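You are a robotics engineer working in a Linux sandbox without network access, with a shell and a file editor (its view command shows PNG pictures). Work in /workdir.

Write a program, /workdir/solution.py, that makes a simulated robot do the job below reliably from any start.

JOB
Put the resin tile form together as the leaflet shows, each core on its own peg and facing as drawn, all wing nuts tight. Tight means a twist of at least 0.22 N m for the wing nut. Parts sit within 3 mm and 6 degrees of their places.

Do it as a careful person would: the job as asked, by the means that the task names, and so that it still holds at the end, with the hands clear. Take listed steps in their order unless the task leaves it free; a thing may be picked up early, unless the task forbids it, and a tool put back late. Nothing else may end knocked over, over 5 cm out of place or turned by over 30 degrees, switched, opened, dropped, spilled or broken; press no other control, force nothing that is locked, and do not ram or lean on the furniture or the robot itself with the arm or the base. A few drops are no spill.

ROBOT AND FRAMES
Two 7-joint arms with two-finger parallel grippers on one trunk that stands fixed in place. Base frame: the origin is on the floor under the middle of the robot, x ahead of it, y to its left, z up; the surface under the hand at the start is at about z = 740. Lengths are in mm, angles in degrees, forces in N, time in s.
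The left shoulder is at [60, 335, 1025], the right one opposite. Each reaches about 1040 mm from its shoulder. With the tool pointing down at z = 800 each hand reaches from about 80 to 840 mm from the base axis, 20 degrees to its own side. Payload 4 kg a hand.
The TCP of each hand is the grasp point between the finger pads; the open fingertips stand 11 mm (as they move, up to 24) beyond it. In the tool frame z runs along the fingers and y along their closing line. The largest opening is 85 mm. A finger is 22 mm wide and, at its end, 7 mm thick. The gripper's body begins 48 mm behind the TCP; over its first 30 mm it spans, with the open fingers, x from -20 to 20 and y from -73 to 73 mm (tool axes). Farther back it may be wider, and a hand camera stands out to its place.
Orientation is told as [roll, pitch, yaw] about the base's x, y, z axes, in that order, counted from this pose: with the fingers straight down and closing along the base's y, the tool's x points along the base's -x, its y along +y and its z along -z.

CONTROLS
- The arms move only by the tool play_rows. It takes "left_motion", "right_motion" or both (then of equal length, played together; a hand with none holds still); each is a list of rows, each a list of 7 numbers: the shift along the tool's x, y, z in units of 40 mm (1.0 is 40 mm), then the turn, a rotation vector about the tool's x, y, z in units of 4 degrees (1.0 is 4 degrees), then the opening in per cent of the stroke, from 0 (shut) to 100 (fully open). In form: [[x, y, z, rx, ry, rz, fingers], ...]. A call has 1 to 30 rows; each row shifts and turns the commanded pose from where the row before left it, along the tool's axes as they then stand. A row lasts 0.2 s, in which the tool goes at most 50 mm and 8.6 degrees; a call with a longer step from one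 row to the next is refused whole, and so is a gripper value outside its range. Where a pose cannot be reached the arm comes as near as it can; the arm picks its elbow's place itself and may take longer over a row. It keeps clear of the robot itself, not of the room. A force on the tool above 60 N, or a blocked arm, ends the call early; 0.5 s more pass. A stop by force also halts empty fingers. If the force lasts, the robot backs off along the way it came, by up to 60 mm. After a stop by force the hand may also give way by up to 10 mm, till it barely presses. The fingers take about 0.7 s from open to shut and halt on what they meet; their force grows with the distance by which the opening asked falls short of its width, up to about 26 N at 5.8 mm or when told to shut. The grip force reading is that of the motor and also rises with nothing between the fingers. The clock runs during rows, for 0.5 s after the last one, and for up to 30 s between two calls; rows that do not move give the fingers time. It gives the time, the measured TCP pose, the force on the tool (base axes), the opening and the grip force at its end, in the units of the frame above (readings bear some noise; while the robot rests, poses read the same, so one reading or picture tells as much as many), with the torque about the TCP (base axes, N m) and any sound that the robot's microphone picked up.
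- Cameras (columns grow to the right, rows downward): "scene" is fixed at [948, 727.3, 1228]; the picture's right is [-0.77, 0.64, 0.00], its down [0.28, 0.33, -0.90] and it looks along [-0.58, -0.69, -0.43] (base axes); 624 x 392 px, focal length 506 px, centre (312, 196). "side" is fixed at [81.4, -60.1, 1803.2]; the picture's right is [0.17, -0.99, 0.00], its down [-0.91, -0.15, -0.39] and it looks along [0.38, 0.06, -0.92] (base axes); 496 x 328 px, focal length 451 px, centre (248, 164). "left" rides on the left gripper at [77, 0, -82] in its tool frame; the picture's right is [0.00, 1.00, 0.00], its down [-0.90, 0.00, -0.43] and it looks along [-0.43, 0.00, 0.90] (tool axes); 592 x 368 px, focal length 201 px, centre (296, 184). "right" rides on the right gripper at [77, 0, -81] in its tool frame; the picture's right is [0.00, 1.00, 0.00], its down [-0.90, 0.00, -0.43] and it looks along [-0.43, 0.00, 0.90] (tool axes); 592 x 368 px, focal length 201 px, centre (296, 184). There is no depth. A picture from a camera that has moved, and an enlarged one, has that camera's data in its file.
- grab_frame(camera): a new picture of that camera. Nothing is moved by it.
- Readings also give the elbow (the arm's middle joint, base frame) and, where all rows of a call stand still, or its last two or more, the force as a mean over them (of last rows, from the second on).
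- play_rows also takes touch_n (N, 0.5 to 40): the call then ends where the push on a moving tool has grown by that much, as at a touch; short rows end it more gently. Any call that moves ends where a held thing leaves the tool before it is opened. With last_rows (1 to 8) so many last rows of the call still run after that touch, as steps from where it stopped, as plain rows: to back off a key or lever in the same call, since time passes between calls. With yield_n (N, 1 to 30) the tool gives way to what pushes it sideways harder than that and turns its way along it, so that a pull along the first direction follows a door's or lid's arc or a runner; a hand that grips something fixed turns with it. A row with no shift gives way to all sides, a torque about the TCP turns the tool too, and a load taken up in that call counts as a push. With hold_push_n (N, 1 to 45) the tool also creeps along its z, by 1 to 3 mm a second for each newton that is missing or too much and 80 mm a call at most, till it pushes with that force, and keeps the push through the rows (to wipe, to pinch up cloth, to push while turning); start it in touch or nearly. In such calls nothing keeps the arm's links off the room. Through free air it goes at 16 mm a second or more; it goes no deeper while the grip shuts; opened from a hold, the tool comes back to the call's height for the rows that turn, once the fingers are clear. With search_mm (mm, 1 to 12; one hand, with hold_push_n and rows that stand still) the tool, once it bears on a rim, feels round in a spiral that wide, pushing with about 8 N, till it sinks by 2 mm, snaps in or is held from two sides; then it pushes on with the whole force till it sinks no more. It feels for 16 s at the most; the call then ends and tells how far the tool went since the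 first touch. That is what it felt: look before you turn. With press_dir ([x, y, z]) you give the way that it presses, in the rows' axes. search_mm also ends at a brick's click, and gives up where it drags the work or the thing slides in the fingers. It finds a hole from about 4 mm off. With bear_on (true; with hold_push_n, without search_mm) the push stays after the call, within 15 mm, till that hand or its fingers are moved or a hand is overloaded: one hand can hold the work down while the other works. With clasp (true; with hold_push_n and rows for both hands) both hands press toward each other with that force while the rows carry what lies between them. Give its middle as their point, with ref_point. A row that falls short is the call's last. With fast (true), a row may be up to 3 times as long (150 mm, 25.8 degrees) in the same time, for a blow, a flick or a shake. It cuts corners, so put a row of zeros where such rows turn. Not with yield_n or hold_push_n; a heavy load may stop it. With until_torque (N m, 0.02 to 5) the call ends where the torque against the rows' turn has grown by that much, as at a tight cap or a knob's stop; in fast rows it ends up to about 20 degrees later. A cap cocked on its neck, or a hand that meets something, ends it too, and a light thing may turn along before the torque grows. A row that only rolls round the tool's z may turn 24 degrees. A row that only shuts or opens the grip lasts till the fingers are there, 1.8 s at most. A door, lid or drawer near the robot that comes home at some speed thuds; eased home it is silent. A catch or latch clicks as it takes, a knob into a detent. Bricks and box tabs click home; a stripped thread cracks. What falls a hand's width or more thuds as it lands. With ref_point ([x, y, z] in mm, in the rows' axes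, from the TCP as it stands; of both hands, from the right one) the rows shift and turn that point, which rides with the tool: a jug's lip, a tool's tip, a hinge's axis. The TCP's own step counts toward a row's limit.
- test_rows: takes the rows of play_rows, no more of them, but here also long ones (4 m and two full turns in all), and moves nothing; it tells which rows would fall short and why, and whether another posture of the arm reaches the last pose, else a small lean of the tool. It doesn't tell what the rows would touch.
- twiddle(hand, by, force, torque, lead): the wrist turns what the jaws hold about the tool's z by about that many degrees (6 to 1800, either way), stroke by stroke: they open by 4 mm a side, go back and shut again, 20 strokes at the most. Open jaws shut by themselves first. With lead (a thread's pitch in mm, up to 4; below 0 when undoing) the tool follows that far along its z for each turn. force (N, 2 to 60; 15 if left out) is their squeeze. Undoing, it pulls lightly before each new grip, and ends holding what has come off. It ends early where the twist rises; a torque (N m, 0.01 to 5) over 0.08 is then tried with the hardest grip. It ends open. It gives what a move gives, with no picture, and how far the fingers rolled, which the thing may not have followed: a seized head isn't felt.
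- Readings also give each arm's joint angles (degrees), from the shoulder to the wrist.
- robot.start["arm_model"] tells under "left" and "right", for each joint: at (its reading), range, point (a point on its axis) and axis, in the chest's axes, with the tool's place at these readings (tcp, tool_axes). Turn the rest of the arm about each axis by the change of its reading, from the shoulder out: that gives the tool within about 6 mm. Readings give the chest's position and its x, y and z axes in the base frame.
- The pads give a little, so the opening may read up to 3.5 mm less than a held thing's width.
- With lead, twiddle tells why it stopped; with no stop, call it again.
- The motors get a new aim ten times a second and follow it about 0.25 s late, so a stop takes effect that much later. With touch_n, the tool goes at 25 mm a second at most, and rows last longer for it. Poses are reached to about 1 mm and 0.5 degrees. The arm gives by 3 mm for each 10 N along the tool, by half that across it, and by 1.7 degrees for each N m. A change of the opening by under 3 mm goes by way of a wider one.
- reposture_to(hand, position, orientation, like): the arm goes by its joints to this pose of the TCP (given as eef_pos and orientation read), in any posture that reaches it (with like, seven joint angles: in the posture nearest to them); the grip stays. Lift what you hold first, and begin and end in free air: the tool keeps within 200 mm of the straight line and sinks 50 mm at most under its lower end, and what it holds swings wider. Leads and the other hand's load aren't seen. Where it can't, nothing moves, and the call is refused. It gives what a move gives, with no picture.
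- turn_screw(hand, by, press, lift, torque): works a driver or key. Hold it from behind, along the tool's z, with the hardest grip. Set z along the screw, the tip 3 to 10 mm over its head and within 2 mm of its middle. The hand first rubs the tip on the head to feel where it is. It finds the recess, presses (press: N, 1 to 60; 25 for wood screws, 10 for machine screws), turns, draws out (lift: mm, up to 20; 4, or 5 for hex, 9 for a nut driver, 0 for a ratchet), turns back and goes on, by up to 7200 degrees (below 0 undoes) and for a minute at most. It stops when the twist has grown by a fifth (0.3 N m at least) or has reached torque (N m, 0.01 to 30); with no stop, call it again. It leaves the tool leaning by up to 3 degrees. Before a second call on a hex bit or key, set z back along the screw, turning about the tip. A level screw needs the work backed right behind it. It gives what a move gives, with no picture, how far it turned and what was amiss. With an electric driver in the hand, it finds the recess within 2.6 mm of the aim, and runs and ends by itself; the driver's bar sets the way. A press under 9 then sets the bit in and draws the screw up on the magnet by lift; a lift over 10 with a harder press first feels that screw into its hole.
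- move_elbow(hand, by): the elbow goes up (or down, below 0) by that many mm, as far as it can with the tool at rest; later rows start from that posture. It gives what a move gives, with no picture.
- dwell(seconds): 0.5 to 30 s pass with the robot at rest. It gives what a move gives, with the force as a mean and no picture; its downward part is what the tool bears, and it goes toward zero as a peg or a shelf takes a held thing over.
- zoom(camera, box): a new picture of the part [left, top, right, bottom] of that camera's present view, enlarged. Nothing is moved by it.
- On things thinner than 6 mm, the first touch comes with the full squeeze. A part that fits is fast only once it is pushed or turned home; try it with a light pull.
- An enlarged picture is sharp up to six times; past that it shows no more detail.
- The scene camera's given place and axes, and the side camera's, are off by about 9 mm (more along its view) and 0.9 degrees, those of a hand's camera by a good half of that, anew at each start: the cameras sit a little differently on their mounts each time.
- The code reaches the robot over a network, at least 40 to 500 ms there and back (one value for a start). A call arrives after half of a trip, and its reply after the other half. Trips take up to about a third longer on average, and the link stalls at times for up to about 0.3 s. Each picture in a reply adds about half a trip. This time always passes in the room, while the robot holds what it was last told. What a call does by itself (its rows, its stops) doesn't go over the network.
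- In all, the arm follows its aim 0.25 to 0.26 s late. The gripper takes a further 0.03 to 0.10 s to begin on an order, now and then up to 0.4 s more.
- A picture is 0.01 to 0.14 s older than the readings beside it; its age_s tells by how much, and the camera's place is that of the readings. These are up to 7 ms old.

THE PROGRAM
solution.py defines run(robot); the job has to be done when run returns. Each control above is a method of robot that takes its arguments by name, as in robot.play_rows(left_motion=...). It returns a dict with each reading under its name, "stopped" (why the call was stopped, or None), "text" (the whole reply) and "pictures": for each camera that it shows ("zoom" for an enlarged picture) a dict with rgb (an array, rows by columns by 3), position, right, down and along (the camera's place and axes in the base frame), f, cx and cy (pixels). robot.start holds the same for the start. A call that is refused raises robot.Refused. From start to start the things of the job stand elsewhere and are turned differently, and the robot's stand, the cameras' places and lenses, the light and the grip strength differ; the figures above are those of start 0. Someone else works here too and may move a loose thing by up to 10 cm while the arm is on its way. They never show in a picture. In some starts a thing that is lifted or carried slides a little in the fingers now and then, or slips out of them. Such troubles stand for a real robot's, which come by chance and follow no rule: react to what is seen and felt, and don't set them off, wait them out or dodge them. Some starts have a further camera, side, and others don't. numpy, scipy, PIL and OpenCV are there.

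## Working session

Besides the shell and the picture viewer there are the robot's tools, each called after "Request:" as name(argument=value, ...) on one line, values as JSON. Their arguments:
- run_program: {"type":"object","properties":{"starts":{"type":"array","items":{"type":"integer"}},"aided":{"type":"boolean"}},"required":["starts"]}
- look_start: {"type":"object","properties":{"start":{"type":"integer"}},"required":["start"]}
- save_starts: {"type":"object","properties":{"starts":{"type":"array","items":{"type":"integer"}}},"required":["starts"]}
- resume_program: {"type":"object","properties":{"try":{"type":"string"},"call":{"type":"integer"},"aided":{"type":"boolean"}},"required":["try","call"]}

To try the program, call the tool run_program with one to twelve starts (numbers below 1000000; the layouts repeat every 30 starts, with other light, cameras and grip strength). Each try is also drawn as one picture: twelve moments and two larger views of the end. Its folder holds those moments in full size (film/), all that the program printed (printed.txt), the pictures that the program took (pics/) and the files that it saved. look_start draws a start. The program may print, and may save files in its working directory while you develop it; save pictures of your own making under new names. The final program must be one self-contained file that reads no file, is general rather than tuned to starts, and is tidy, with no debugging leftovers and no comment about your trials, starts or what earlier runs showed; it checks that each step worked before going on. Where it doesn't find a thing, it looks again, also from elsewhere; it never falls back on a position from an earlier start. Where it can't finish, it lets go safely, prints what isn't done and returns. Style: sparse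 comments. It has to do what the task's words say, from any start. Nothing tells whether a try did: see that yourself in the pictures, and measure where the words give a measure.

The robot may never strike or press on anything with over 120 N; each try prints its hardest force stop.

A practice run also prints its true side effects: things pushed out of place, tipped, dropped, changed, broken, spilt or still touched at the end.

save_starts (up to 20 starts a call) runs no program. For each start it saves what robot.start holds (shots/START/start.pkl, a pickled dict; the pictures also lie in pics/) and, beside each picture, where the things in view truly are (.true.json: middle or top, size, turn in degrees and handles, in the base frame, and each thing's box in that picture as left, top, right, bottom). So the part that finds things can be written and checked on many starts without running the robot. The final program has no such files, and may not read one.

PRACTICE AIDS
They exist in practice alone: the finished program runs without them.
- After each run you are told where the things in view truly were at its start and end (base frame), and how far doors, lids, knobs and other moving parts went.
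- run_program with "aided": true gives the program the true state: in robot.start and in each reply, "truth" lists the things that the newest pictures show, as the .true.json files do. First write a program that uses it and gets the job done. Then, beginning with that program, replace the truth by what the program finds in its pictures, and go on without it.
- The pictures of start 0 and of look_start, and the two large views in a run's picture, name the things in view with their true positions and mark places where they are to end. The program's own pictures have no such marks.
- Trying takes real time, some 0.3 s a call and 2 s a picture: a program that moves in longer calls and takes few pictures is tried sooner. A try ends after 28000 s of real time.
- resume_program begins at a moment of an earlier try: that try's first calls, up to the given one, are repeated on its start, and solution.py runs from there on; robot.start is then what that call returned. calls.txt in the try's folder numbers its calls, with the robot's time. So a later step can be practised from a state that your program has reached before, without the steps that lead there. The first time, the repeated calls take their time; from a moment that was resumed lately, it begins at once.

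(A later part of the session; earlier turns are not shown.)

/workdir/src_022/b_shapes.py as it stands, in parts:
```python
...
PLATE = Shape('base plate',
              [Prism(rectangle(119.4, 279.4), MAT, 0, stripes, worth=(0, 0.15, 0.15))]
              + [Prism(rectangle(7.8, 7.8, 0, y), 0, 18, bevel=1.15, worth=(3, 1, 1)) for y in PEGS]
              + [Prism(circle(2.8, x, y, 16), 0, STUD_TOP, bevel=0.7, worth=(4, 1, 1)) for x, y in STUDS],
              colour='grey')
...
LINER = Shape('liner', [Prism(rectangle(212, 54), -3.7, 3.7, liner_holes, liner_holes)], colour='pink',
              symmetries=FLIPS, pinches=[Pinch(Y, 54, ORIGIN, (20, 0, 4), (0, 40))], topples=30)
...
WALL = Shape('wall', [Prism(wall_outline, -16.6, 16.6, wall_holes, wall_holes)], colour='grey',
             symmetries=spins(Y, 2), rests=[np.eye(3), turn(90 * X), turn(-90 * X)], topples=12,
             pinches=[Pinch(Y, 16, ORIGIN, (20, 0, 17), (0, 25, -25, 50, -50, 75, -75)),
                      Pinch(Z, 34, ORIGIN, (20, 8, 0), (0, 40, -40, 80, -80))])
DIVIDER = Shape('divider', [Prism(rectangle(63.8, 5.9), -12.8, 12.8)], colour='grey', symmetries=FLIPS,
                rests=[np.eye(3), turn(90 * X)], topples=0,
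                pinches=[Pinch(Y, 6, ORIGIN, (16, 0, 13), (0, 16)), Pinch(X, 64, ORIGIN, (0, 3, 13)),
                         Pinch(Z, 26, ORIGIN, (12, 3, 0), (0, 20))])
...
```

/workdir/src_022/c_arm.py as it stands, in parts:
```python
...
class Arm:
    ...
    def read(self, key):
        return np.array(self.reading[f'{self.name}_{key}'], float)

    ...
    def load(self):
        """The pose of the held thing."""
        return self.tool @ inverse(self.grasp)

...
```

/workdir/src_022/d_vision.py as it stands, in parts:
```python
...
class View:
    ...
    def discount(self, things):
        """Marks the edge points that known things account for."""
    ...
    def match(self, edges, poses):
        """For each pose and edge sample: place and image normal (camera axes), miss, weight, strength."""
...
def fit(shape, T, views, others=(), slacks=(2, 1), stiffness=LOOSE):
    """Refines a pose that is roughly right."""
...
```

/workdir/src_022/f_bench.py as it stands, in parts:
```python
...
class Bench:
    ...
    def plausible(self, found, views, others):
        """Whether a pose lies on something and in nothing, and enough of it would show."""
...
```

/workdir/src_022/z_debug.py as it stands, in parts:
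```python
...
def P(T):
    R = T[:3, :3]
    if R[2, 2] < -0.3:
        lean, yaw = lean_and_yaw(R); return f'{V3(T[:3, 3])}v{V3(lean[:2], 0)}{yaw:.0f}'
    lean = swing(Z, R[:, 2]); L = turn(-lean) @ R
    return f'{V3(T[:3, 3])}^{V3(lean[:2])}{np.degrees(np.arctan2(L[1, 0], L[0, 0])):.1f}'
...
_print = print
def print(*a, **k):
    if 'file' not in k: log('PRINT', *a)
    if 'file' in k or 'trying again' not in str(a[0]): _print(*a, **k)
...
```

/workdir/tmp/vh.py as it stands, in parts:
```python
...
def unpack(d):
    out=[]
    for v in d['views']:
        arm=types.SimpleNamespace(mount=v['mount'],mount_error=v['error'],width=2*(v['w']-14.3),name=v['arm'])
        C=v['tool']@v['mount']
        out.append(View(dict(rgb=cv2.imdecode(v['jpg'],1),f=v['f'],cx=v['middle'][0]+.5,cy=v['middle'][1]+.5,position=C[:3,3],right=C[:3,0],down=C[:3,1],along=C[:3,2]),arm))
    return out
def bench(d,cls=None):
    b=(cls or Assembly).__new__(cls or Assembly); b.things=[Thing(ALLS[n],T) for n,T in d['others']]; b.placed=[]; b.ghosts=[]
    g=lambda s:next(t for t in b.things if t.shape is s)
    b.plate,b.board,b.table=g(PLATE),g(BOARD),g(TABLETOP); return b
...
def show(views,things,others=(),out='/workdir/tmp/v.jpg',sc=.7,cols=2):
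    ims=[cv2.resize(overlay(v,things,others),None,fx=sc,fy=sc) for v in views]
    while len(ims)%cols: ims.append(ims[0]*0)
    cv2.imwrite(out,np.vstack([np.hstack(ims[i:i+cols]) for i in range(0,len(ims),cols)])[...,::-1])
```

```bash
cd /workdir; awk '$1>=660 && $1<=740' runs/022_start102/log.txt | grep -E '  locate |settle' | cut -c1-200; cat src/d_vision.py
```

```text
668   settle 27.20 0.15 ()
668   locate divider 14 (0.15/-40 0.15/-43)
668   settle 24.35 0.55 ()
668   locate divider 14 (0.55/58 0.15/-26 0.12/-29 0.15/-40 0.15/-43 0.15/-43)
676   settle 23.52 0.67 ()
676   locate divider 14 (0.67/62 0.55/46 0.47/44 0.52/35 0.16/-12)
711   settle 17.12 0.43 ()
711   locate divider 14 (0.43/43 0.43/43 0.30/-0 0.20/-16)
711   settle 17.12 0.43 ()
711   locate divider 14 (0.43/43 0.43/43 0.43/43 0.43/43 0.30/-0 0.20/-16 0.20/-16)
720   settle 1.88 0.90 (0.15 0.78)
720   locate divider 115 (0.90/165 0.90/165 0.25/-10 0.15/-24)
729   settle 22.40 0.60 ()
729   locate divider 14 (0.60/70 0.60/70 0.44/39 0.44/22)
736   settle 27.80 0.75 ()
736   locate divider 14 (0.75/89 0.59/78 0.59/78 0.41/24)

# ---------------------------------------------------------------- seeing

BINS = 12
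COLOURS = {'red': (3, 14, 0.3, 1), 'green': (120, 22, 0.33, 1), 'yellow': (48, 15, 0.4, 1),
           'blue': (217, 25, 0.25, 1), 'pink': (335, 35, 0.03, 0.6), 'grey': (0, 180, 0, 0.27)}
LOOSE = np.diag([0.05, 0.05, 0.05, 0.005, 0.005, 0.005])
LEVEL = np.diag([0.05, 0.05, 20, 200, 200, 0.005])
FLAT = np.diag([0.05, 0.05, 1e5, 1e6, 1e6, 0.005])
random = np.random.default_rng(0)


class View:
    def __init__(self, picture, arm):
        self.rgb, self.f, self.arm = picture['rgb'], float(picture['f']), arm
        self.middle = np.array([picture['cx'], picture['cy']]) - 0.5
        self.size = np.array(self.rgb.shape[1::-1])
        self.tool = camera_pose(picture) @ inverse(arm.mount)
        self.fingers = Thing(fingers(round(arm.width)), self.tool)
        self.known = np.zeros(len(self.edges[0]), np.float32)

    @property
    def camera(self):
        return self.tool @ self.arm.mount @ self.arm.mount_error

    def project(self, points):
        q = apply(inverse(self.camera), points)
        return q[..., :2] / np.maximum(q[..., 2:], 1) * self.f + self.middle

    def rays(self, uv):
        uv = (np.asarray(uv, float) - self.middle) / self.f
        return np.concatenate([uv, np.ones_like(uv[..., :1])], -1) @ self.camera[:3, :3].T

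    def on_level(self, uv, z):
        rays, eye = self.rays(uv), self.camera[:3, 3]
        return eye + rays * ((z - eye[2]) / np.minimum(rays[..., 2], -1e-3))[..., None]

    def shows(self, uv):
        u, v = uv[..., 0], uv[..., 1]
        return (u > 1) & (v > 1) & (u < self.size[0] - 2) & (v < self.size[1] - 2)

    def covers(self, poses, edges):
        """Which of the poses may bring some of the edges into the picture."""
        q = apply(inverse(self.camera), poses[:, :3, 3])
        margin = self.f * np.linalg.norm(edges[:, 0], axis=1).max() / np.maximum(q[:, 2:], 1)
        return np.flatnonzero((np.abs(self.project(poses[:, :3, 3]) - self.size / 2) < self.size / 2 + margin).all(1))

    def pixel(self, uv):
        return tuple(np.clip(uv[..., k] + 0.5, 0, int(self.size[k]) - 1).astype(int) for k in (1, 0))

    def edges(self):
        """Edge points: places, directions, strengths, and for each pixel and direction the nearest one."""
        lab = cv2.cvtColor(self.rgb.astype(np.float32) / 255, cv2.COLOR_RGB2Lab)
        lab = cv2.GaussianBlur(lab, (0, 0), 0.9 + self.f / 2500)
        gx, gy = (cv2.Scharr(lab, cv2.CV_32F, *order) / 32 for order in ((1, 0), (0, 1)))
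        xx, yy, xy = ((a * b).sum(2) for a, b in ((gx, gx), (gy, gy), (gx, gy)))
        slope = np.sqrt((xx + yy + np.hypot(xx - yy, 2 * xy)) / 2)
        across = np.arctan2(2 * xy, xx - yy) / 2
        floor = max(2.5 * np.median(slope), 0.7)
        v, u = np.nonzero(slope > floor)
        normal = np.array([np.sin(across[v, u]), np.cos(across[v, u])])
        here = slope[v, u]
        back, on, *aside = (ndimage.map_coordinates(slope, [v, u] + k * normal, order=1, mode='nearest')
                            for k in (-1, 1, -4, 4, -6, 6))
        crest = (here > back) & (here >= on) & (np.minimum(*aside[:2]) < 0.6 * here) & (np.max(aside, 0) < 4 * here)
        offset = (back - on) / np.minimum(back + on - 2 * here, -1e-6) / 2
        places = ([v, u] + offset * normal)[::-1].T[crest]
        v, u = v[crest], u[crest]
        directions = across[v, u] + np.pi / 2
        nearest = np.zeros((BINS, *slope.shape), np.uint16)
        for k in range(BINS):
            chosen = np.flatnonzero(np.abs(np.cos(directions - k * np.pi / BINS)) > np.cos(1.1 * np.pi / BINS))
            if len(chosen):
                blank = np.ones(slope.shape, np.uint8)
                blank[v[chosen], u[chosen]] = 0
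                labels = cv2.distanceTransformWithLabels(blank, cv2.DIST_L2, 5, labelType=cv2.DIST_LABEL_PIXEL)[1]
                nearest[k] = 1 + chosen[labels - 1]
        strengths = np.minimum(here[crest] / (3 * floor), 1)
        return (np.vstack([[-1e4, -1e4], places]).astype(np.float32), np.append(0, directions),
                np.append(0, strengths).astype(np.float32), nearest)

    def hsv(self):
        return cv2.cvtColor(cv2.GaussianBlur(self.rgb.astype(np.float32) / 255, (0, 0), 1), cv2.COLOR_RGB2HSV)

    def coloured(self, colour, uv):
        hue, saturation, value = np.moveaxis(self.hsv[self.pixel(uv)], -1, 0)
        middle, spread, least, most = COLOURS[colour]
        return (np.abs(wrap(hue - middle)) <= spread) & (saturation >= least) & (saturation <= most)

    def discount(self, things):
        """Marks the edge points that known things account for."""
        masks = np.zeros((BINS, *self.rgb.shape[:2]), np.uint8)
        for thing in (self.fingers, *things):
            shape = thing.shape
            if thing is self.fingers or shape is LEAFLET:
                for solid, mask in itertools.product(shape.solids, masks):
                    cv2.fillConvexPoly(mask, cv2.convexHull(self.project(apply(thing.T, solid.corners)).astype(np.int32)), 1)
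            elif len(self.covers(thing.T[None], shape.edges)):
                match = self.match(shape.edges, thing.T[None])
                point, tangent = shape.edges[match.weight[0] > 0, :2].transpose(1, 0, 2)
                ends = self.project(apply(thing.T, point[:, None] + tangent[:, None] * [[-0.5], [0.5]] * shape.spacing))
                bins = np.arctan2(*(ends[:, 1] - ends[:, 0]).T[::-1]) * BINS / np.pi
                width = 2 + int(2.5 * self.f / max(np.median(match.place[2]), 100))
                for k, mask in enumerate(masks):
                    cv2.polylines(mask, ends[np.abs((bins - k + BINS / 2) % BINS - BINS / 2) < 1.2].astype(np.int32), False, 1, width)
        places, directions = self.edges[:2]
        self.known = masks[(np.rint(directions * BINS / np.pi).astype(int) % BINS, *self.pixel(places))].astype(np.float32)

    def match(self, edges, poses):
        """For each pose and edge sample: place and image normal (camera axes), miss, weight, strength."""
        local = inverse(self.camera) @ poses
        R, p = local[:, :3, :3].astype(np.float32), local[:, :3, 3:].astype(np.float32)
        point, tangent, first, second, worth = edges.astype(np.float32).transpose(1, 2, 0)
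        q, t = (R @ point + p).transpose(1, 0, 2), (R @ tangent).transpose(1, 0, 2)
        eye = -(p.transpose(0, 2, 1) @ R)[:, 0]
        a, b = (eye @ n > (n * point).sum(0) for n in (first, second))
        depth = np.maximum(q[2], 1)
        x, y = q[0] / depth, q[1] / depth
        dx, dy = t[0] - x * t[2], t[1] - y * t[2]
        length = np.hypot(dx, dy) + 1e-6
        uv = np.stack([x, y], -1) * self.f + self.middle.astype(np.float32)
        weight = np.where(a, np.where(b, worth[0], worth[1]), b * worth[2]) * length
        places, _, strengths, nearest = self.edges
        k = nearest[(np.rint(np.arctan2(dy, dx) * BINS / np.pi).astype(int) % BINS, *self.pixel(uv))]
        gap = places[k] - uv
        nx, ny = -dy / length, dx / length
        across = gap[..., 0] * nx + gap[..., 1] * ny
        miss = np.hypot(across, np.maximum(np.abs(gap[..., 0] * ny - gap[..., 1] * nx) - 1, 0))
        scale = depth / self.f
        return Match(q, np.stack([nx, ny, -nx * x - ny * y]), across * scale, miss * scale, scale,
                     weight * self.shows(uv), weight, strengths[k], self.known[k])


class Match(collections.namedtuple('Match', 'place normal across miss scale weight whole strength known')):
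    def credit(self, slack):
        return self.strength * np.exp(-0.5 * self.miss ** 2 / (float(slack) ** 2 + (0.7 * self.scale) ** 2))

    def equations(self, slack, camera, pivots):
        """Least-squares terms for a shift and a turn about the pivots, in base axes."""
        normal = np.moveaxis(self.normal, 0, -1) @ camera[:3, :3].T
        lever = apply(camera, np.moveaxis(self.place, 0, -1)) - pivots[:, None]
        rows = np.concatenate([normal, np.radians(np.cross(lever, normal))], -1)
        weighted = (rows * (self.weight * self.credit(slack) * (1 - 0.75 * self.known))[..., None]).transpose(0, 2, 1)
        return weighted @ rows, (weighted @ self.across[..., None])[..., 0]


def hidden(points, eye, things):
    covered = np.zeros(len(points), bool)
    for thing in things:
        local = inverse(thing.T)
        start, end = apply(local, points), apply(local, eye)
        for solid in thing.shape.solids:
            depth = start @ solid.planes[:, :3].T + solid.planes[:, 3] + 0.4
            rate = (end - start) @ solid.planes[:, :3].T + 1e-9
            enter = np.where(rate < 0, -depth / rate, 0).max(1, initial=0)
            covered |= enter < np.where(rate > 0, -depth / rate, 1).min(1, initial=1)
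    return covered


def moved(poses, steps):
    result = poses.copy()
    result[:, :3, :3] = turn(steps[:, 3:]) @ poses[:, :3, :3]
    result[:, :3, 3] += steps[:, :3]
    return result


def align(poses, sights, slacks, stiffness):
    """Pulls poses onto the edges in the views. sights pairs each view with the model edges to use."""
    total = np.zeros((len(poses), 6))
    for slack in slacks:
        A, b = np.tile(stiffness, (len(poses), 1, 1)), -total @ stiffness
        for view, edges in sights:
            k = view.covers(poses, edges)
            terms = view.match(edges, poses[k]).equations(slack, view.camera, poses[k, :3, 3])
            A[k] += terms[0]
            b[k] += terms[1]
        step = np.linalg.solve(A, b[..., None])[..., 0]
        poses, total = moved(poses, step), total + step
    return poses


def rate(shape, poses, sights, slack):
    """For each pose: the share of its edges and colour that the views bear out, and the sum of the evidence.

    Edges that known things account for tell nothing, and lengthwise edges alone are not enough.
    """
    (found, expected, whole), (tinted, seen) = np.zeros((3, len(poses), 2)), np.zeros((2, len(poses)))
    inside = (poses[:, :3, :3] @ shape.inside.T + poses[:, :3, 3:]).transpose(0, 2, 1)
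    for view, edges in sights:
        k = view.covers(poses, edges)
        if not len(k):
            continue
        match, groups = view.match(edges, poses[k]), (np.abs(edges[:, 1, :1]) < [2, 0.95]).astype(np.float32)
        credit = match.weight * match.credit(slack)
        found[k] += credit * (1 - match.known) @ groups
        expected[k] += (match.weight - credit * match.known) @ groups
        whole[k] = np.maximum(whole[k], match.whole @ groups)
        if shape.colour:
            uv = view.project(inside[k])
            tinted[k] += (view.coloured(shape.colour, uv) & view.shows(uv)).sum(1)
            seen[k] += view.shows(uv).sum(1)
    expected = np.maximum(expected, 0.6 * whole + 0.1)
    score = (found / expected + [0, 0.15]).min(1)
    score *= np.minimum(0.3 + tinted / np.maximum(seen, 1), 1) if shape.colour else 1
    return score, (score - 0.3) * expected[:, 0]


def in_sight(shape, T, views, others=()):
    points, sights = apply(T, shape.edges[:, 0]), []
    for view in views:
        framed = np.flatnonzero(view.shows(view.project(points)))
        if len(framed):
            edges = shape.edges.copy()
            blockers = [Thing(shape, T), view.fingers, *others]
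            edges[framed[hidden(points[framed], view.camera[:3, 3], blockers)], 4] = 0
            sights.append((view, edges))
    return sights


def fit(shape, T, views, others=(), slacks=(2, 1), stiffness=LOOSE):
    """Refines a pose that is roughly right."""
    for stage in (np.repeat(slacks, 3), (0.6, 0.5, 0.4, 0.3, 0.3, 0.3)):
        sights = in_sight(shape, T, views, others)
        if not sights:
            return Thing(shape, T)
        T = align(T[None], sights, stage, stiffness)[0]
    score, evidence = rate(shape, T[None], sights, 0.5)
    return Thing(shape, T, score[0], evidence[0])


def guesses(shape, view, allowed, count, floors):
    """Poses that lay a random edge of the shape onto a random edge point of the view."""
    places, directions, strengths, _ = view.edges
    along = np.column_stack([np.cos(directions), np.sin(directions)])
    spots = view.on_level(places, np.mean(floors))
    chance = strengths * (1 - 0.95 * view.known) * allowed(spots, shape.radius + 10).astype(float)
    if not chance.any():
        return []
    if shape.colour:
        aside = 3 * along[:, ::-1] * [1, -1]
        chance *= 0.05 + (view.coloured(shape.colour, places + aside) | view.coloured(shape.colour, places - aside))
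    k = random.choice(len(places), count, p=chance / chance.sum())
    R = np.array(shape.rests)[random.integers(len(shape.rests), size=count)]
    tilt = random.normal(size=(count, 3)) * [1, min(1, 15 / shape.radius), 0]
    R = turn(tilt * random.choice([0, 0, 15, 40], (count, 1))) @ R
    sample = shape.sketch[random.integers(len(shape.sketch), size=(count, 4))]
    ahead = np.abs(np.einsum('hj,hkj->hk', R[:, 2], sample[:, :, 1])) - 0.3 * np.einsum('hj,hkj->hk', R[:, 2], sample[:, :, 2])
    point, tangent = np.einsum('hij,hkj->khi', R, sample[np.arange(count), ahead.argmin(1), :2])
    height = random.choice(floors, count) - (R[:, 2] @ shape.corners.T).min(1) + point[:, 2]
    spot = view.on_level(places[k], height)
    way = view.on_level(places[k] + along[k], height) - spot
    yaw = np.degrees(np.arctan2(way[:, 1], way[:, 0]) - np.arctan2(tangent[:, 1], tangent[:, 0]))
    spin = turn(np.outer(yaw + random.choice([0, 180], count), Z))
    poses = np.tile(np.eye(4), (count, 1, 1))
    poses[:, :3, :3], poses[:, :3, 3] = spin @ R, spot - np.einsum('hij,hj->hi', spin, point)
    return poses[allowed(poses[:, :3, 3])]


def distinct(shape, poses, scores, count, spacing):
    """The best poses that differ from each other."""
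    marks = np.vstack([0.6 * np.diag(shape.bounds[1]), np.ones(3)])
    twins = pose(R=shape.symmetries) @ marks
    corners, scores, chosen = poses @ marks, scores.copy(), []
    while len(chosen) < count and scores.max() > 0:
        chosen.append(scores.argmax())
        near = np.flatnonzero(np.linalg.norm(poses[:, :3, 3] - poses[chosen[-1], :3, 3], axis=1) < spacing)
        gaps = np.linalg.norm(corners[near, None] - poses[chosen[-1]] @ twins, axis=2).max(2).min(1)
        scores[near[gaps < spacing]] = 0
    return poses[chosen]


def likeliest(shape, poses, sights, slack, count):
    scores = [rate(shape, poses[first:first + 400], sights, slack)[0] for first in range(0, len(poses), 400)]
    return poses[np.argsort(-np.concatenate(scores))[:count]]


def supported(shape, poses, others):
    """Whether both halves of the shape lie on something."""
    if not others:
        return np.ones(len(poses), bool)
    (low, high), obstacles = shape.bounds, Obstacles.of(others)
    halves = np.array([[(low, high * [0, 1, 1])], [(low * [0, 1, 1], high)]])
    return np.maximum(*(obstacles.clearance(poses, half, 9) for half in halves)) < 7


def search(shape, views, allowed, floors, others=(), count=6, effort=1.0, spacing=3):
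    """Likely poses of a shape, the best first. allowed tells which centres may be."""
    sights, seeds, found = [(view, shape.sketch) for view in views], [], []
    coarse = 1.5 + shape.radius / 50
    for view in views:
        view.discount(others)
    for sight in sights:
        poses = guesses(shape, sight[0], allowed, int(8000 * effort), floors)
        if len(poses):
            poses = likeliest(shape, poses, [(sight[0], shape.sketch[::4])], coarse, len(poses) // 8 + 100)
            poses = likeliest(shape, poses, [sight], coarse, 200)
            seeds.append(distinct(shape, poses, rate(shape, poses, sights, coarse)[0], 20 + 40 // len(views), 3))
    if seeds:
        poses = align(np.concatenate(seeds), sights, coarse * np.array([2, 2, 1.5, 1]), 4 * LOOSE)
        scores = rate(shape, poses, sights, coarse / 2)[0] * supported(shape, poses, others)
        poses = align(poses[np.argsort(-scores)[:150]], sights, coarse * np.array([1, 0.7, 0.5, 0.4]), 4 * LOOSE)
        scores = rate(shape, poses, sights, 0.8)[0] * allowed(poses[:, :3, 3]) * supported(shape, poses, others)
        found = [fit(shape, T, views, others, (1,)) for T in distinct(shape, poses, scores, count, spacing)]
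    return sorted(found, key=lambda thing: -thing.evidence)


def calibrate(sightings, arms):
    """Finds the plate's pose and how the cameras sit on the hands from several views of the plate."""
    local, weights = [], []
    for view, T in sightings:
        match = view.match(in_sight(PLATE, T, [view])[0][1], T[None])
        weights.append(np.linalg.cholesky(match.equations(0.5, view.camera, T[None, :3, 3])[0][0] + LOOSE).T)
        local.append(inverse(view.camera) @ T)
    first = sightings[0][1]
    start = np.append(first[:3, 3], np.degrees(np.arctan2(first[1, 0], first[0, 0])))

    def misfit(values):
        plate, errors = pose(values[:3], turn(values[3] * Z)), values[4:].reshape(-1, 6)
        for arm, error in zip(arms, errors):
            arm.mount_error = pose(error[:3], turn(error[3:]))
        terms = [(errors / [6, 6, 6, 0.6, 0.6, 0.6]).ravel()]
        for (view, _), seen, weight in zip(sightings, local, weights):
            T = view.camera @ seen
            terms.append(weight @ np.append(T[:3, 3] - plate[:3, 3], turn_vector(T[:3, :3] @ plate[:3, :3].T)))
        return np.concatenate(terms)

    values = least_squares(misfit, np.append(start, np.zeros(6 * len(arms))), loss='soft_l1', f_scale=3).x
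    misfit(values)
    return pose(values[:3], turn(values[3] * Z))


def fit_leaflet(view, plate):
    """The leaflet leans on its stand somewhere behind the plate and faces it."""
    grid = np.array(list(itertools.product(range(200, 400, 8), range(-160, 161, 8), range(-120, -59, 3))))
    poses = plate @ pose(grid * [1, 1, 0] + 105 * Z, turn(grid[:, 2:] * Z) @ LEAFLET.rests[0])
    sights = [(view, LEAFLET.sketch)]
    poses = align(likeliest(LEAFLET, poses, sights, 3, 200), sights, (3, 2.5, 2, 2, 1.5, 1, 1, 1), LEVEL)
    return fit(LEAFLET, poses[rate(LEAFLET, poses, sights, 0.8)[1].argmax()], [view], (), (1,), LEVEL)


def read_plan(view, leaflet):
    """Where the leaflet's plan puts each core and how it is turned, in the form's frame."""
    cell = np.array(list(itertools.product(np.arange(-19, 19.1, 0.5), np.arange(-19, 19.1, 0.5), [0])))
    radius, goals = np.linalg.norm(cell, axis=1), {}
    lab = cv2.cvtColor(view.rgb.astype(np.float32) / 255, cv2.COLOR_RGB2Lab)
    for peg in PEGS:
        uv = view.project(apply(leaflet, PLAN + PLAN_SCALE * (cell + peg * Y) @ turn(90 * Z).T))
        colours = lab[view.pixel(uv)]
        inner, outer = (np.linalg.norm(colours - np.median(colours[ring], 0), axis=1) for ring in (radius < 5, radius > 18))
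        drawn = (inner < outer) & (radius < 18)
        core = max(CORES, key=lambda core: view.coloured(core.colour, uv[radius < 5]).sum())
        if not view.shows(uv).all() or not 0.15 < drawn.mean() < 0.6:
            continue

        def likeness(yaw):
            points = (cell - cell[drawn].mean(0)) @ turn(yaw * Z)
            return (drawn == np.any([solid.depth(points) < 0 for solid in core.solids], 0)).mean()
        yaw = max(range(0, 360, 90 if core.keys > 1 else 45), key=likeness)
        log(core.name, yaw, np.array([likeness(a) for a in range(0, 360, 90 if core.keys > 1 else 45)][:4]), v=2)  #dbg
        if likeness(yaw) > 0.9:
            goals[core] = pose([0, peg, 28], turn(yaw * Z))
    return goals
```

View /workdir/runs/022_start118/d011.jpg

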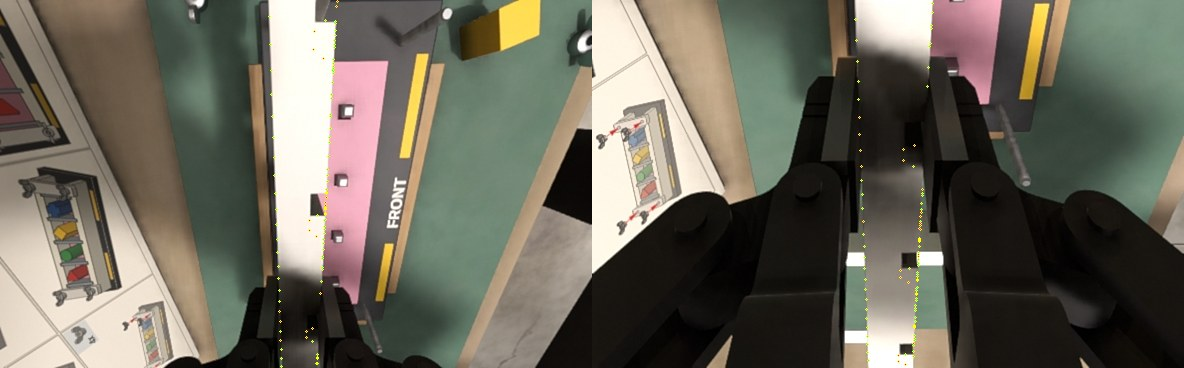

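View /workdir/runs/022_start102/d041.jpg

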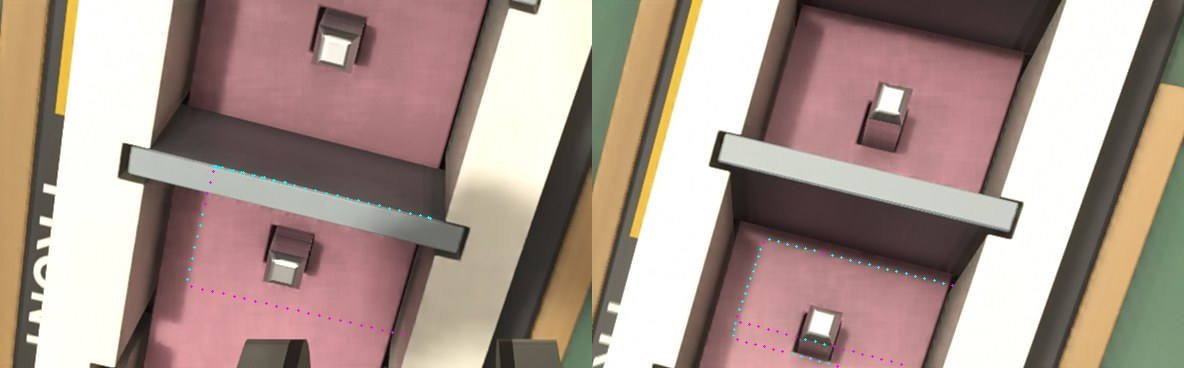

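```bash
cd /workdir; cat tmp/cg.py; cat > tmp/dbg7.py <<'EOF'
exec(open('/workdir/tmp/vh.py').read())
d=pickle.load(open('/workdir/runs/022_start102/d041.pkl','rb')); b=bench(d); views=unpack(d)
T0=pickle.load(open('/workdir/runs/022_start102/d040.pkl','rb'))['things'][0][1]
for v in views: v.discount(b.things)
f=fit(DIVIDER,T0,views,b.things,(1,))
_print(P(T0),P(f.T),f.score,f.evidence)
import builtins
def log(*a,**k): _print(*a)
_print(b.plausible(f,views,b.things))
_print([ (t.shape.name,P(t.T)) for t in b.things if t.shape in (WALL,PLATE,LINER)])
show(views,[f],b.things,sc=1)
EOF
python tmp/dbg7.py
```

```text
exec(open('/workdir/tmp/vh.py').read())
LOGF=sys.stdout
KEEP=False
for spec in sys.argv[1:]:
    d=pickle.load(open('/workdir/runs/'+spec,'rb')); views=unpack(d); name,T=d['things'][0]
    CLOCK['truth']=d['truth']
    tool=views[0].tool; shape=ALLS[name]
    w=views[0].arm.width
    arm=types.SimpleNamespace(held=Thing(shape,T),width=w,span=w,grasp=inverse(T)@tool,load=T,pictures=lambda *a:views)
    t=time.time(); Handler.check_grasp(None,arm); T2=tool@inverse(arm.grasp)
    _print(spec,'%.1fs'%(time.time()-t),P(T2),truth(Thing(shape,T2)))
[562.6 49.1 791.0]^[-0.0 0.0]179.5 [562.0 49.3 791.2]^[-0.1 0.2]179.4 0.15 -43.313422393798824
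plausible 5.742686337989016 23.27567206401534 0.8304852
True
[('base plate', '[561.6 0.8 770.0]^[-0.0 0.0]-0.4'), ('liner', '[561.6 1.1 774.0]^[-0.0 0.0]-90.4'), ('wall', '[526.3 1.8 787.0]^[-0.0 0.0]-90.4'), ('wall', '[597.5 1.3 787.0]v[-0 0]90')]
```

```bash
cd /workdir; python - <<'EOF'
import glob,re
for f in sorted(glob.glob('runs/02[012]_*/log.txt')):
    shape=''; n=0
    for l in open(f):
        if '=====' in l: shape=l.split('=====')[1].split('[')[0].strip()
        if 'TAKEN' in l:
            n+=1
            if n>4 and '118' in f: continue
            m=re.match(r'(\d+) in hand (\S+) (\S+) (.*?) \| slid (\S+) (.*?) (true.*?)? ?TAKEN(.*)',l)
            print(f.split('/')[1],shape,m.group(1),'w',m.group(2),'s',m.group(3),'->',m.group(5),m.group(8).strip(),m.group(7))
EOF
echo; python - <<'EOF'
import glob,re,collections,numpy as np
S=collections.defaultdict(list)
for f in sorted(glob.glob('/workdir/runs/02[02]_*/log.txt')):
    if '118' in f: continue
    for l in open(f):
        if '=====' in l: shape=l.split('=====')[1].split('[')[0].strip()
        m=re.match(r'(\d+) in hand (\S+) (\S+) ',l)
        if m and 'TAKEN' not in l: S[shape].append(float(m.group(3)))
for k,v in S.items(): print(k,len(v),np.round(np.sort(v)[:8],2),np.median(v))
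EOF
```

```text
020_start91 wall 321 w 16.30 s 0.40 -> 0.73 [0.9 -3.0 0.7][6.2 1.5 0.1] #11 true[1.5 -0.8 -0.7]y90t0
020_start91 red core 979 w 23.70 s 0.61 -> 0.88 [-0.3 -0.3 5.2][0.0 0.1 -0.1] #60 true[-0.3 1.4 5.4]y-90t0
020_start91 green core 1246 w 25.90 s 0.68 -> 0.85 [1.0 0.0 -0.7][-0.0 5.1 0.0] #75 true[1.6 -0.4 -0.7]y92t5
020_start91 blue core 1455 w 27.80 s 0.43 -> 0.85 [1.4 -0.7 3.0][-0.1 -0.3 0.1] #88 true[0.7 -1.1 3.4]y0t0
020_start92 wing nut 1923 w 33.10 s 0.14 -> 0.80 [1.6 -1.8 -10.9][16.2 3.8 5.6] #111 true[2.9 -2.5 -10.8]y-66t17
020_start93 liner 213 w 54.10 s 0.38 -> 0.89 [-3.2 0.3 0.8][0.1 0.2 -0.2] #6 true[-1.9 1.1 -0.1]y-90t0
020_start93 wing nut 1119 w 33.50 s 0.36 -> 0.77 [-1.9 0.1 -0.3][0.0 0.5 -0.0] #77 true[-288.0 317.0 106.4]y50t0
020_start94 wall 307 w 16.10 s 0.38 -> 0.71 [-0.1 1.9 0.6][-5.4 0.4 0.1] #11 true[0.2 1.7 -0.0]y90t0
020_start94 wall 432 w 15.90 s 0.43 -> 0.70 [-1.2 1.9 1.2][-5.4 -0.1 0.1] #20 true[-0.6 1.5 0.0]y90t0
020_start94 green core 1360 w 25.50 s 0.46 -> 0.71 [-1.0 -0.1 -0.2][-0.1 -5.7 -0.0] #88 true[-0.1 1.6 -1.3]y-58t6
020_start97 wall 289 w 16.10 s 0.46 -> 0.73 [0.3 -0.8 0.5][4.8 0.5 1.0] #11 true[-0.3 0.6 0.6]y90t0
020_start97 yellow core 924 w 21.70 s 0.47 -> 0.95 [0.0 0.6 6.7][0.0 2.1 0.0] #64 true[0.2 0.1 6.5]y90t1
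021_start18 wing nut 258 w 14.30 s 0.44 -> 0.78 [-2.6 -0.8 -0.3][0.0 0.9 -0.1] #6 true[-231.6 497.1 107.9]y119t0
021_start18 wing nut 581 w 34.00 s 0.37 -> 0.86 [-3.0 -1.0 1.1][0.0 2.3 -0.0] #18 true[-236.3 72.7 32.7]y128t0
021_start20 wing nut 384 w 33.60 s 0.33 -> 0.82 [-2.5 -0.0 0.3][0.1 0.4 -0.1] #11 true[33.7 -60.3 31.6]y116t0
021_start20 wing nut 705 w 33.60 s 0.31 -> 0.84 [-2.8 0.1 0.1][-0.0 0.1 -0.0] #26 true[-60.8 33.7 30.7]y113t0
022_start101 wall 414 w 35.00 s 0.15 -> 0.59 [8.2 -0.4 4.5][5.1 8.2 2.6] #21 true[1.8 1.7 1.2]y-19t141
022_start101 wall 443 w 16.10 s 0.35 -> 0.96 [-8.4 0.8 -0.2][-0.3 -1.3 -0.0] #23 true[-9.5 1.3 0.8]y90t178
022_start101 divider 601 w 6.00 s 0.80 -> 0.89 [-0.4 1.2 -0.0][-0.1 -0.8 -0.3] #36 true[-0.8 1.6 -0.4]y-91t1
022_start101 divider 679 w 6.00 s 0.78 -> 0.87 [-0.5 1.2 -0.0][-0.1 -1.0 -0.3] #44 true[-1.1 2.2 -0.2]y-91t1
022_start102 wall 336 w 35.40 s 0.20 -> 0.60 [-0.5 2.5 -3.3][-8.2 0.4 -0.5] #15 true[1.5 3.0 1.2]y99t60
022_start102 divider 1096 w 5.70 s 0.75 -> 0.79 [0.6 0.5 4.3][-0.1 -0.7 0.4] #66 true[1.6 1.2 3.7]y89t1
022_start102 divider 1437 w 6.00 s 0.80 -> 0.87 [0.5 0.5 1.3][-0.1 -0.6 0.4] #87 true[1.4 1.1 -0.1]y89t0
022_start102 divider 1628 w 5.90 s 0.82 -> 0.86 [-1.0 -0.0 3.0][0.0 -0.1 -0.2] #97 true[0.1 -0.3 2.2]y0t0
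022_start102 divider 1749 w 5.90 s 0.81 -> 0.90 [-0.1 -0.0 3.5][0.0 0.1 -0.0] #104 true[1.5 -0.3 2.8]y0t0
022_start102 divider 1796 w 6.00 s 0.63 -> 0.80 [0.7 0.7 10.9][0.0 -1.4 0.1] #108 true[0.8 0.1 10.3]y-90t1
022_start102 divider 1996 w 6.00 s 0.76 -> 0.84 [0.7 0.5 1.4][-0.1 -0.6 0.4] #120 true[2.0 1.4 0.4]y89t0
022_start103 wall 396 w 16.00 s 0.61 -> 0.70 [-1.8 0.3 0.5][0.5 -0.3 0.1] #16 true[-0.4 0.7 -0.3]y-90t0
022_start104 clamp bar 1314 w 22.00 s 0.74 -> 0.94 [-0.1 -0.1 0.6][0.1 -2.7 0.1] #95 true[-0.4 -0.7 0.1]y150t158
022_start104 clamp bar 1352 w 22.10 s 0.68 -> 0.94 [-0.7 -0.3 2.0][-0.0 2.9 -0.2] #98 true[-0.6 -0.8 1.4]y-90t177
022_start105 wall 283 w 15.90 s 0.52 -> 0.89 [0.1 0.4 2.4][-0.0 -0.1 -0.1] #11 true[0.7 -0.0 2.7]y91t0
022_start105 divider 490 w 6.10 s 0.79 -> 0.88 [0.9 0.3 4.1][0.0 -0.6 -0.2] #26 true[2.4 -0.3 4.4]y91t180
022_start105 divider 578 w 5.80 s 0.74 -> 0.85 [1.0 0.2 3.1][-0.3 -1.3 0.0] #34 true[2.3 1.2 2.8]y-88t0
022_start105 yellow core 1182 w 21.90 s 0.88 -> 0.94 [-0.2 0.4 4.1][-0.0 -0.2 0.1] #82 true[1.7 -0.1 3.7]y-90t0
022_start105 clamp bar 1305 w 10.10 s 0.62 -> 0.93 [2.9 0.2 6.4][0.0 5.1 -0.0] #92 true[2.7 0.2 6.4]y104t129
022_start107 green core 931 w 25.80 s 0.63 -> 0.70 [-0.5 0.9 2.0][-0.0 0.5 0.0] #65 true[0.9 1.3 0.7]y-27t0
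022_start107 clamp bar 1298 w 21.90 s 0.66 -> 0.93 [-0.5 0.9 2.5][0.0 4.9 0.1] #95 true[-0.7 0.2 2.0]y90t5
022_start111 wall 344 w 15.90 s 0.65 -> 0.95 [0.6 0.2 3.3][0.0 -0.0 -0.0] #14 true[1.6 1.2 4.0]y90t0
022_start111 divider 562 w 6.00 s 0.72 -> 0.87 [1.4 0.4 2.8][0.0 -0.8 -0.2] #31 true[2.1 0.8 2.5]y-89t0
022_start117 wall 270 w 15.80 s 0.60 -> 0.96 [-1.1 1.0 3.1][-0.4 -0.1 0.0] #11 true[-0.6 1.9 3.3]y90t0
022_start117 red core 1019 w 24.40 s 0.12 -> 0.84 [-0.1 -4.9 2.0][-4.9 -4.2 -29.0] #67 true[-0.0 -1.6 2.2]y-63t11
022_start117 clamp bar 1629 w 22.10 s 0.81 -> 0.98 [-0.4 1.1 -0.5][0.1 -0.3 0.1] #116 true[0.1 0.5 -1.3]y-180t25
022_start117 clamp bar 1724 w 22.00 s 0.69 -> 0.79 [-0.6 1.7 0.5][0.6 -0.4 1.1] #123 true[-1.1 -0.4 -0.2]y-92t5
022_start118 wall 337 w 16.10 s 0.40 -> 0.78 [-6.7 3.4 0.2][-7.8 0.3 0.2] #11 true[1.5 0.4 -0.5]y90t1
022_start118 wall 470 w 16.00 s 0.49 -> 0.83 [0.7 3.3 0.3][-7.6 0.3 0.0] #20 true[1.7 0.3 -0.8]y90t0
022_start118 wall 602 w 16.10 s 0.48 -> 0.86 [1.4 3.3 -0.2][-7.7 0.2 0.2] #29 true[2.2 0.8 -0.6]y90t0
022_start118 wall 616 w 16.10 s 0.76 -> 0.84 [-0.2 -0.1 3.1][0.2 -0.2 0.1] #30 true[1.2 -2.1 2.4]y90t8
022_start119 clamp bar 1679 w 21.90 s 0.85 -> 0.95 [-1.4 -1.1 2.0][-0.0 -3.2 0.1] #125 true[-0.9 -1.4 0.8]y-90t2
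022_start119 wing nut 2039 w 33.50 s 0.21 -> 0.83 [1.5 -1.2 0.9][0.0 -0.1 0.0] #143 true[-134.5 -39.8 52.6]y-44t0

liner 20 [0.72 0.91 0.93 0.93 0.95 0.95 0.95 0.96] 0.98
wall 102 [0.15 0.42 0.44 0.5  0.51 0.51 0.51 0.52] 0.665
divider 169 [0.68 0.69 0.69 0.69 0.71 0.72 0.72 0.72] 0.87
red core 75 [0.6  0.77 0.78 0.8  0.82 0.82 0.82 0.83] 0.89
green core 165 [0.57 0.58 0.59 0.63 0.65 0.65 0.65 0.66] 0.8
yellow core 22 [0.52 0.86 0.9  0.9  0.92 0.93 0.94 0.95] 0.955
blue core 23 [0.7  0.71 0.71 0.79 0.81 0.81 0.83 0.85] 0.88
clamp bar 38 [0.83 0.87 0.87 0.88 0.89 0.89 0.89 0.9 ] 0.92
wing nut 106 [0.44 0.68 0.71 0.71 0.72 0.72 0.73 0.74] 0.82
```

```bash
cd /workdir; grep -h ' part wall' runs/02[02]_*/log.txt | awk '{print $NF}' | sort -n | tr '\n' ' '; echo; python - <<'EOF'
import glob,re,collections,numpy as np
S=collections.defaultdict(list)
for f in sorted(glob.glob('/workdir/runs/02[02]_*/log.txt')):
    for l in open(f):
        if '=====' in l: shape=l.split('=====')[1].split('[')[0].strip()
        m=re.match(r'(\d+) confirm (\S+) \[(\S+) (\S+) ',l)
        if m: S[shape].append((float(m.group(2)),np.hypot(float(m.group(3)),float(m.group(4)))))
for k,v in S.items():
    v=np.array(v); print(k,len(v),np.sort(v[:,0])[:5],np.round(np.sort(v[:,1])[-7:],1))
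EOF
for r in runs/022_*; do echo "$r $(grep -c ===== $r/log.txt) $(grep PRINT $r/log.txt | sed -E 's/^[0-9]+ PRINT //; s/stopped in row [0-9]+ \([a-z]+ hand\): //; s/;.*//' | grep -v 'The form' | sort | uniq -c | tr -s ' ' | tr '\n' '|' | cut -c1-330)"; done
```

```text
0.68 0.72 0.75 0.77 0.79 0.79 0.81 0.81 0.81 0.82 0.83 0.84 0.85 0.86 0.86 0.87 0.87 0.87 0.87 0.87 0.87 0.88 0.89 0.89 0.89 0.90 0.90 0.90 0.90 0.90 0.91 0.91 0.92 0.92 0.92 0.92 0.92 0.94 0.94 0.94 0.94 0.95 
liner 22 [0.76 0.8  0.81 0.81 0.84] [1.3 1.4 1.4 1.4 1.6 1.8 1.8]
wall 42 [0.59 0.61 0.63 0.63 0.64] [1.7 1.8 1.9 2.  2.1 2.2 2.5]
divider 107 [0.35 0.48 0.48 0.79 0.82] [2.5 2.6 2.7 2.7 2.7 2.8 3.1]
red core 20 [0.76 0.87 0.87 0.88 0.88] [0.9 1.  1.1 1.1 1.1 1.2 1.3]
green core 20 [0.34 0.4  0.47 0.49 0.55] [0.9 1.  1.2 1.4 1.5 1.6 1.6]
yellow core 20 [0.88 0.88 0.89 0.89 0.89] [0.9 0.9 1.1 1.2 1.2 1.3 1.9]
blue core 20 [0.78 0.81 0.83 0.83 0.83] [0.9 0.9 0.9 0.9 0.9 1.  1.3]
clamp bar 41 [0.87 0.87 0.88 0.88 0.88] [1.9 2.1 2.3 2.3 2.5 2.7 2.9]
wing nut 80 [0.21 0.24 0.46 0.47 0.49] [1.7 1.8 1.9 2.1 2.1 4.8 9.1]
runs/022_start101 28  1 red core: it seems to have been moved| 1 wall: the held thing left the tool|
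runs/022_start102 27  1 Not done: 1 x red core, 1 x green core, 1 x yellow core, 1 x blue core, 2 x clamp bar, 4 x divider, 4 x wing nut.| 1 Stopped: a divider could not be put in its place| 1 divider: a divider is not where it was| 3 divider: the held thing left the tool| 1 liner: the held thing left the tool|
runs/022_start103 22 
runs/022_start104 27  1 yellow core: the held thing left the tool|
runs/022_start105 27  1 divider: the held thing left the tool| 1 red core: the held thing left the tool| 1 wing nut: the fingers did not close on it|
runs/022_start106 21 
runs/022_start107 26  2 divider: the held thing left the tool| 1 liner: the held thing left the tool|
runs/022_start111 25  1 red core: it seems to have been moved| 1 wall: the held thing left the tool|
runs/022_start112 27  1 blue core: it seems to have been moved|
runs/022_start117 31  1 wing nut: the held thing left the tool| 1 yellow core: it seems to have been moved| 2 yellow core: the held thing left the tool|
runs/022_start118 21  1 Not done: 2 x wall, 1 x red core, 1 x green core, 1 x yellow core, 1 x blue core, 2 x clamp bar, 5 x divider, 4 x wing nut.| 1 Stopped: a wall could not be put in its place| 1 wall: the held thing left the tool|
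runs/022_start119 38  2 divider: the held thing left the tool|
```

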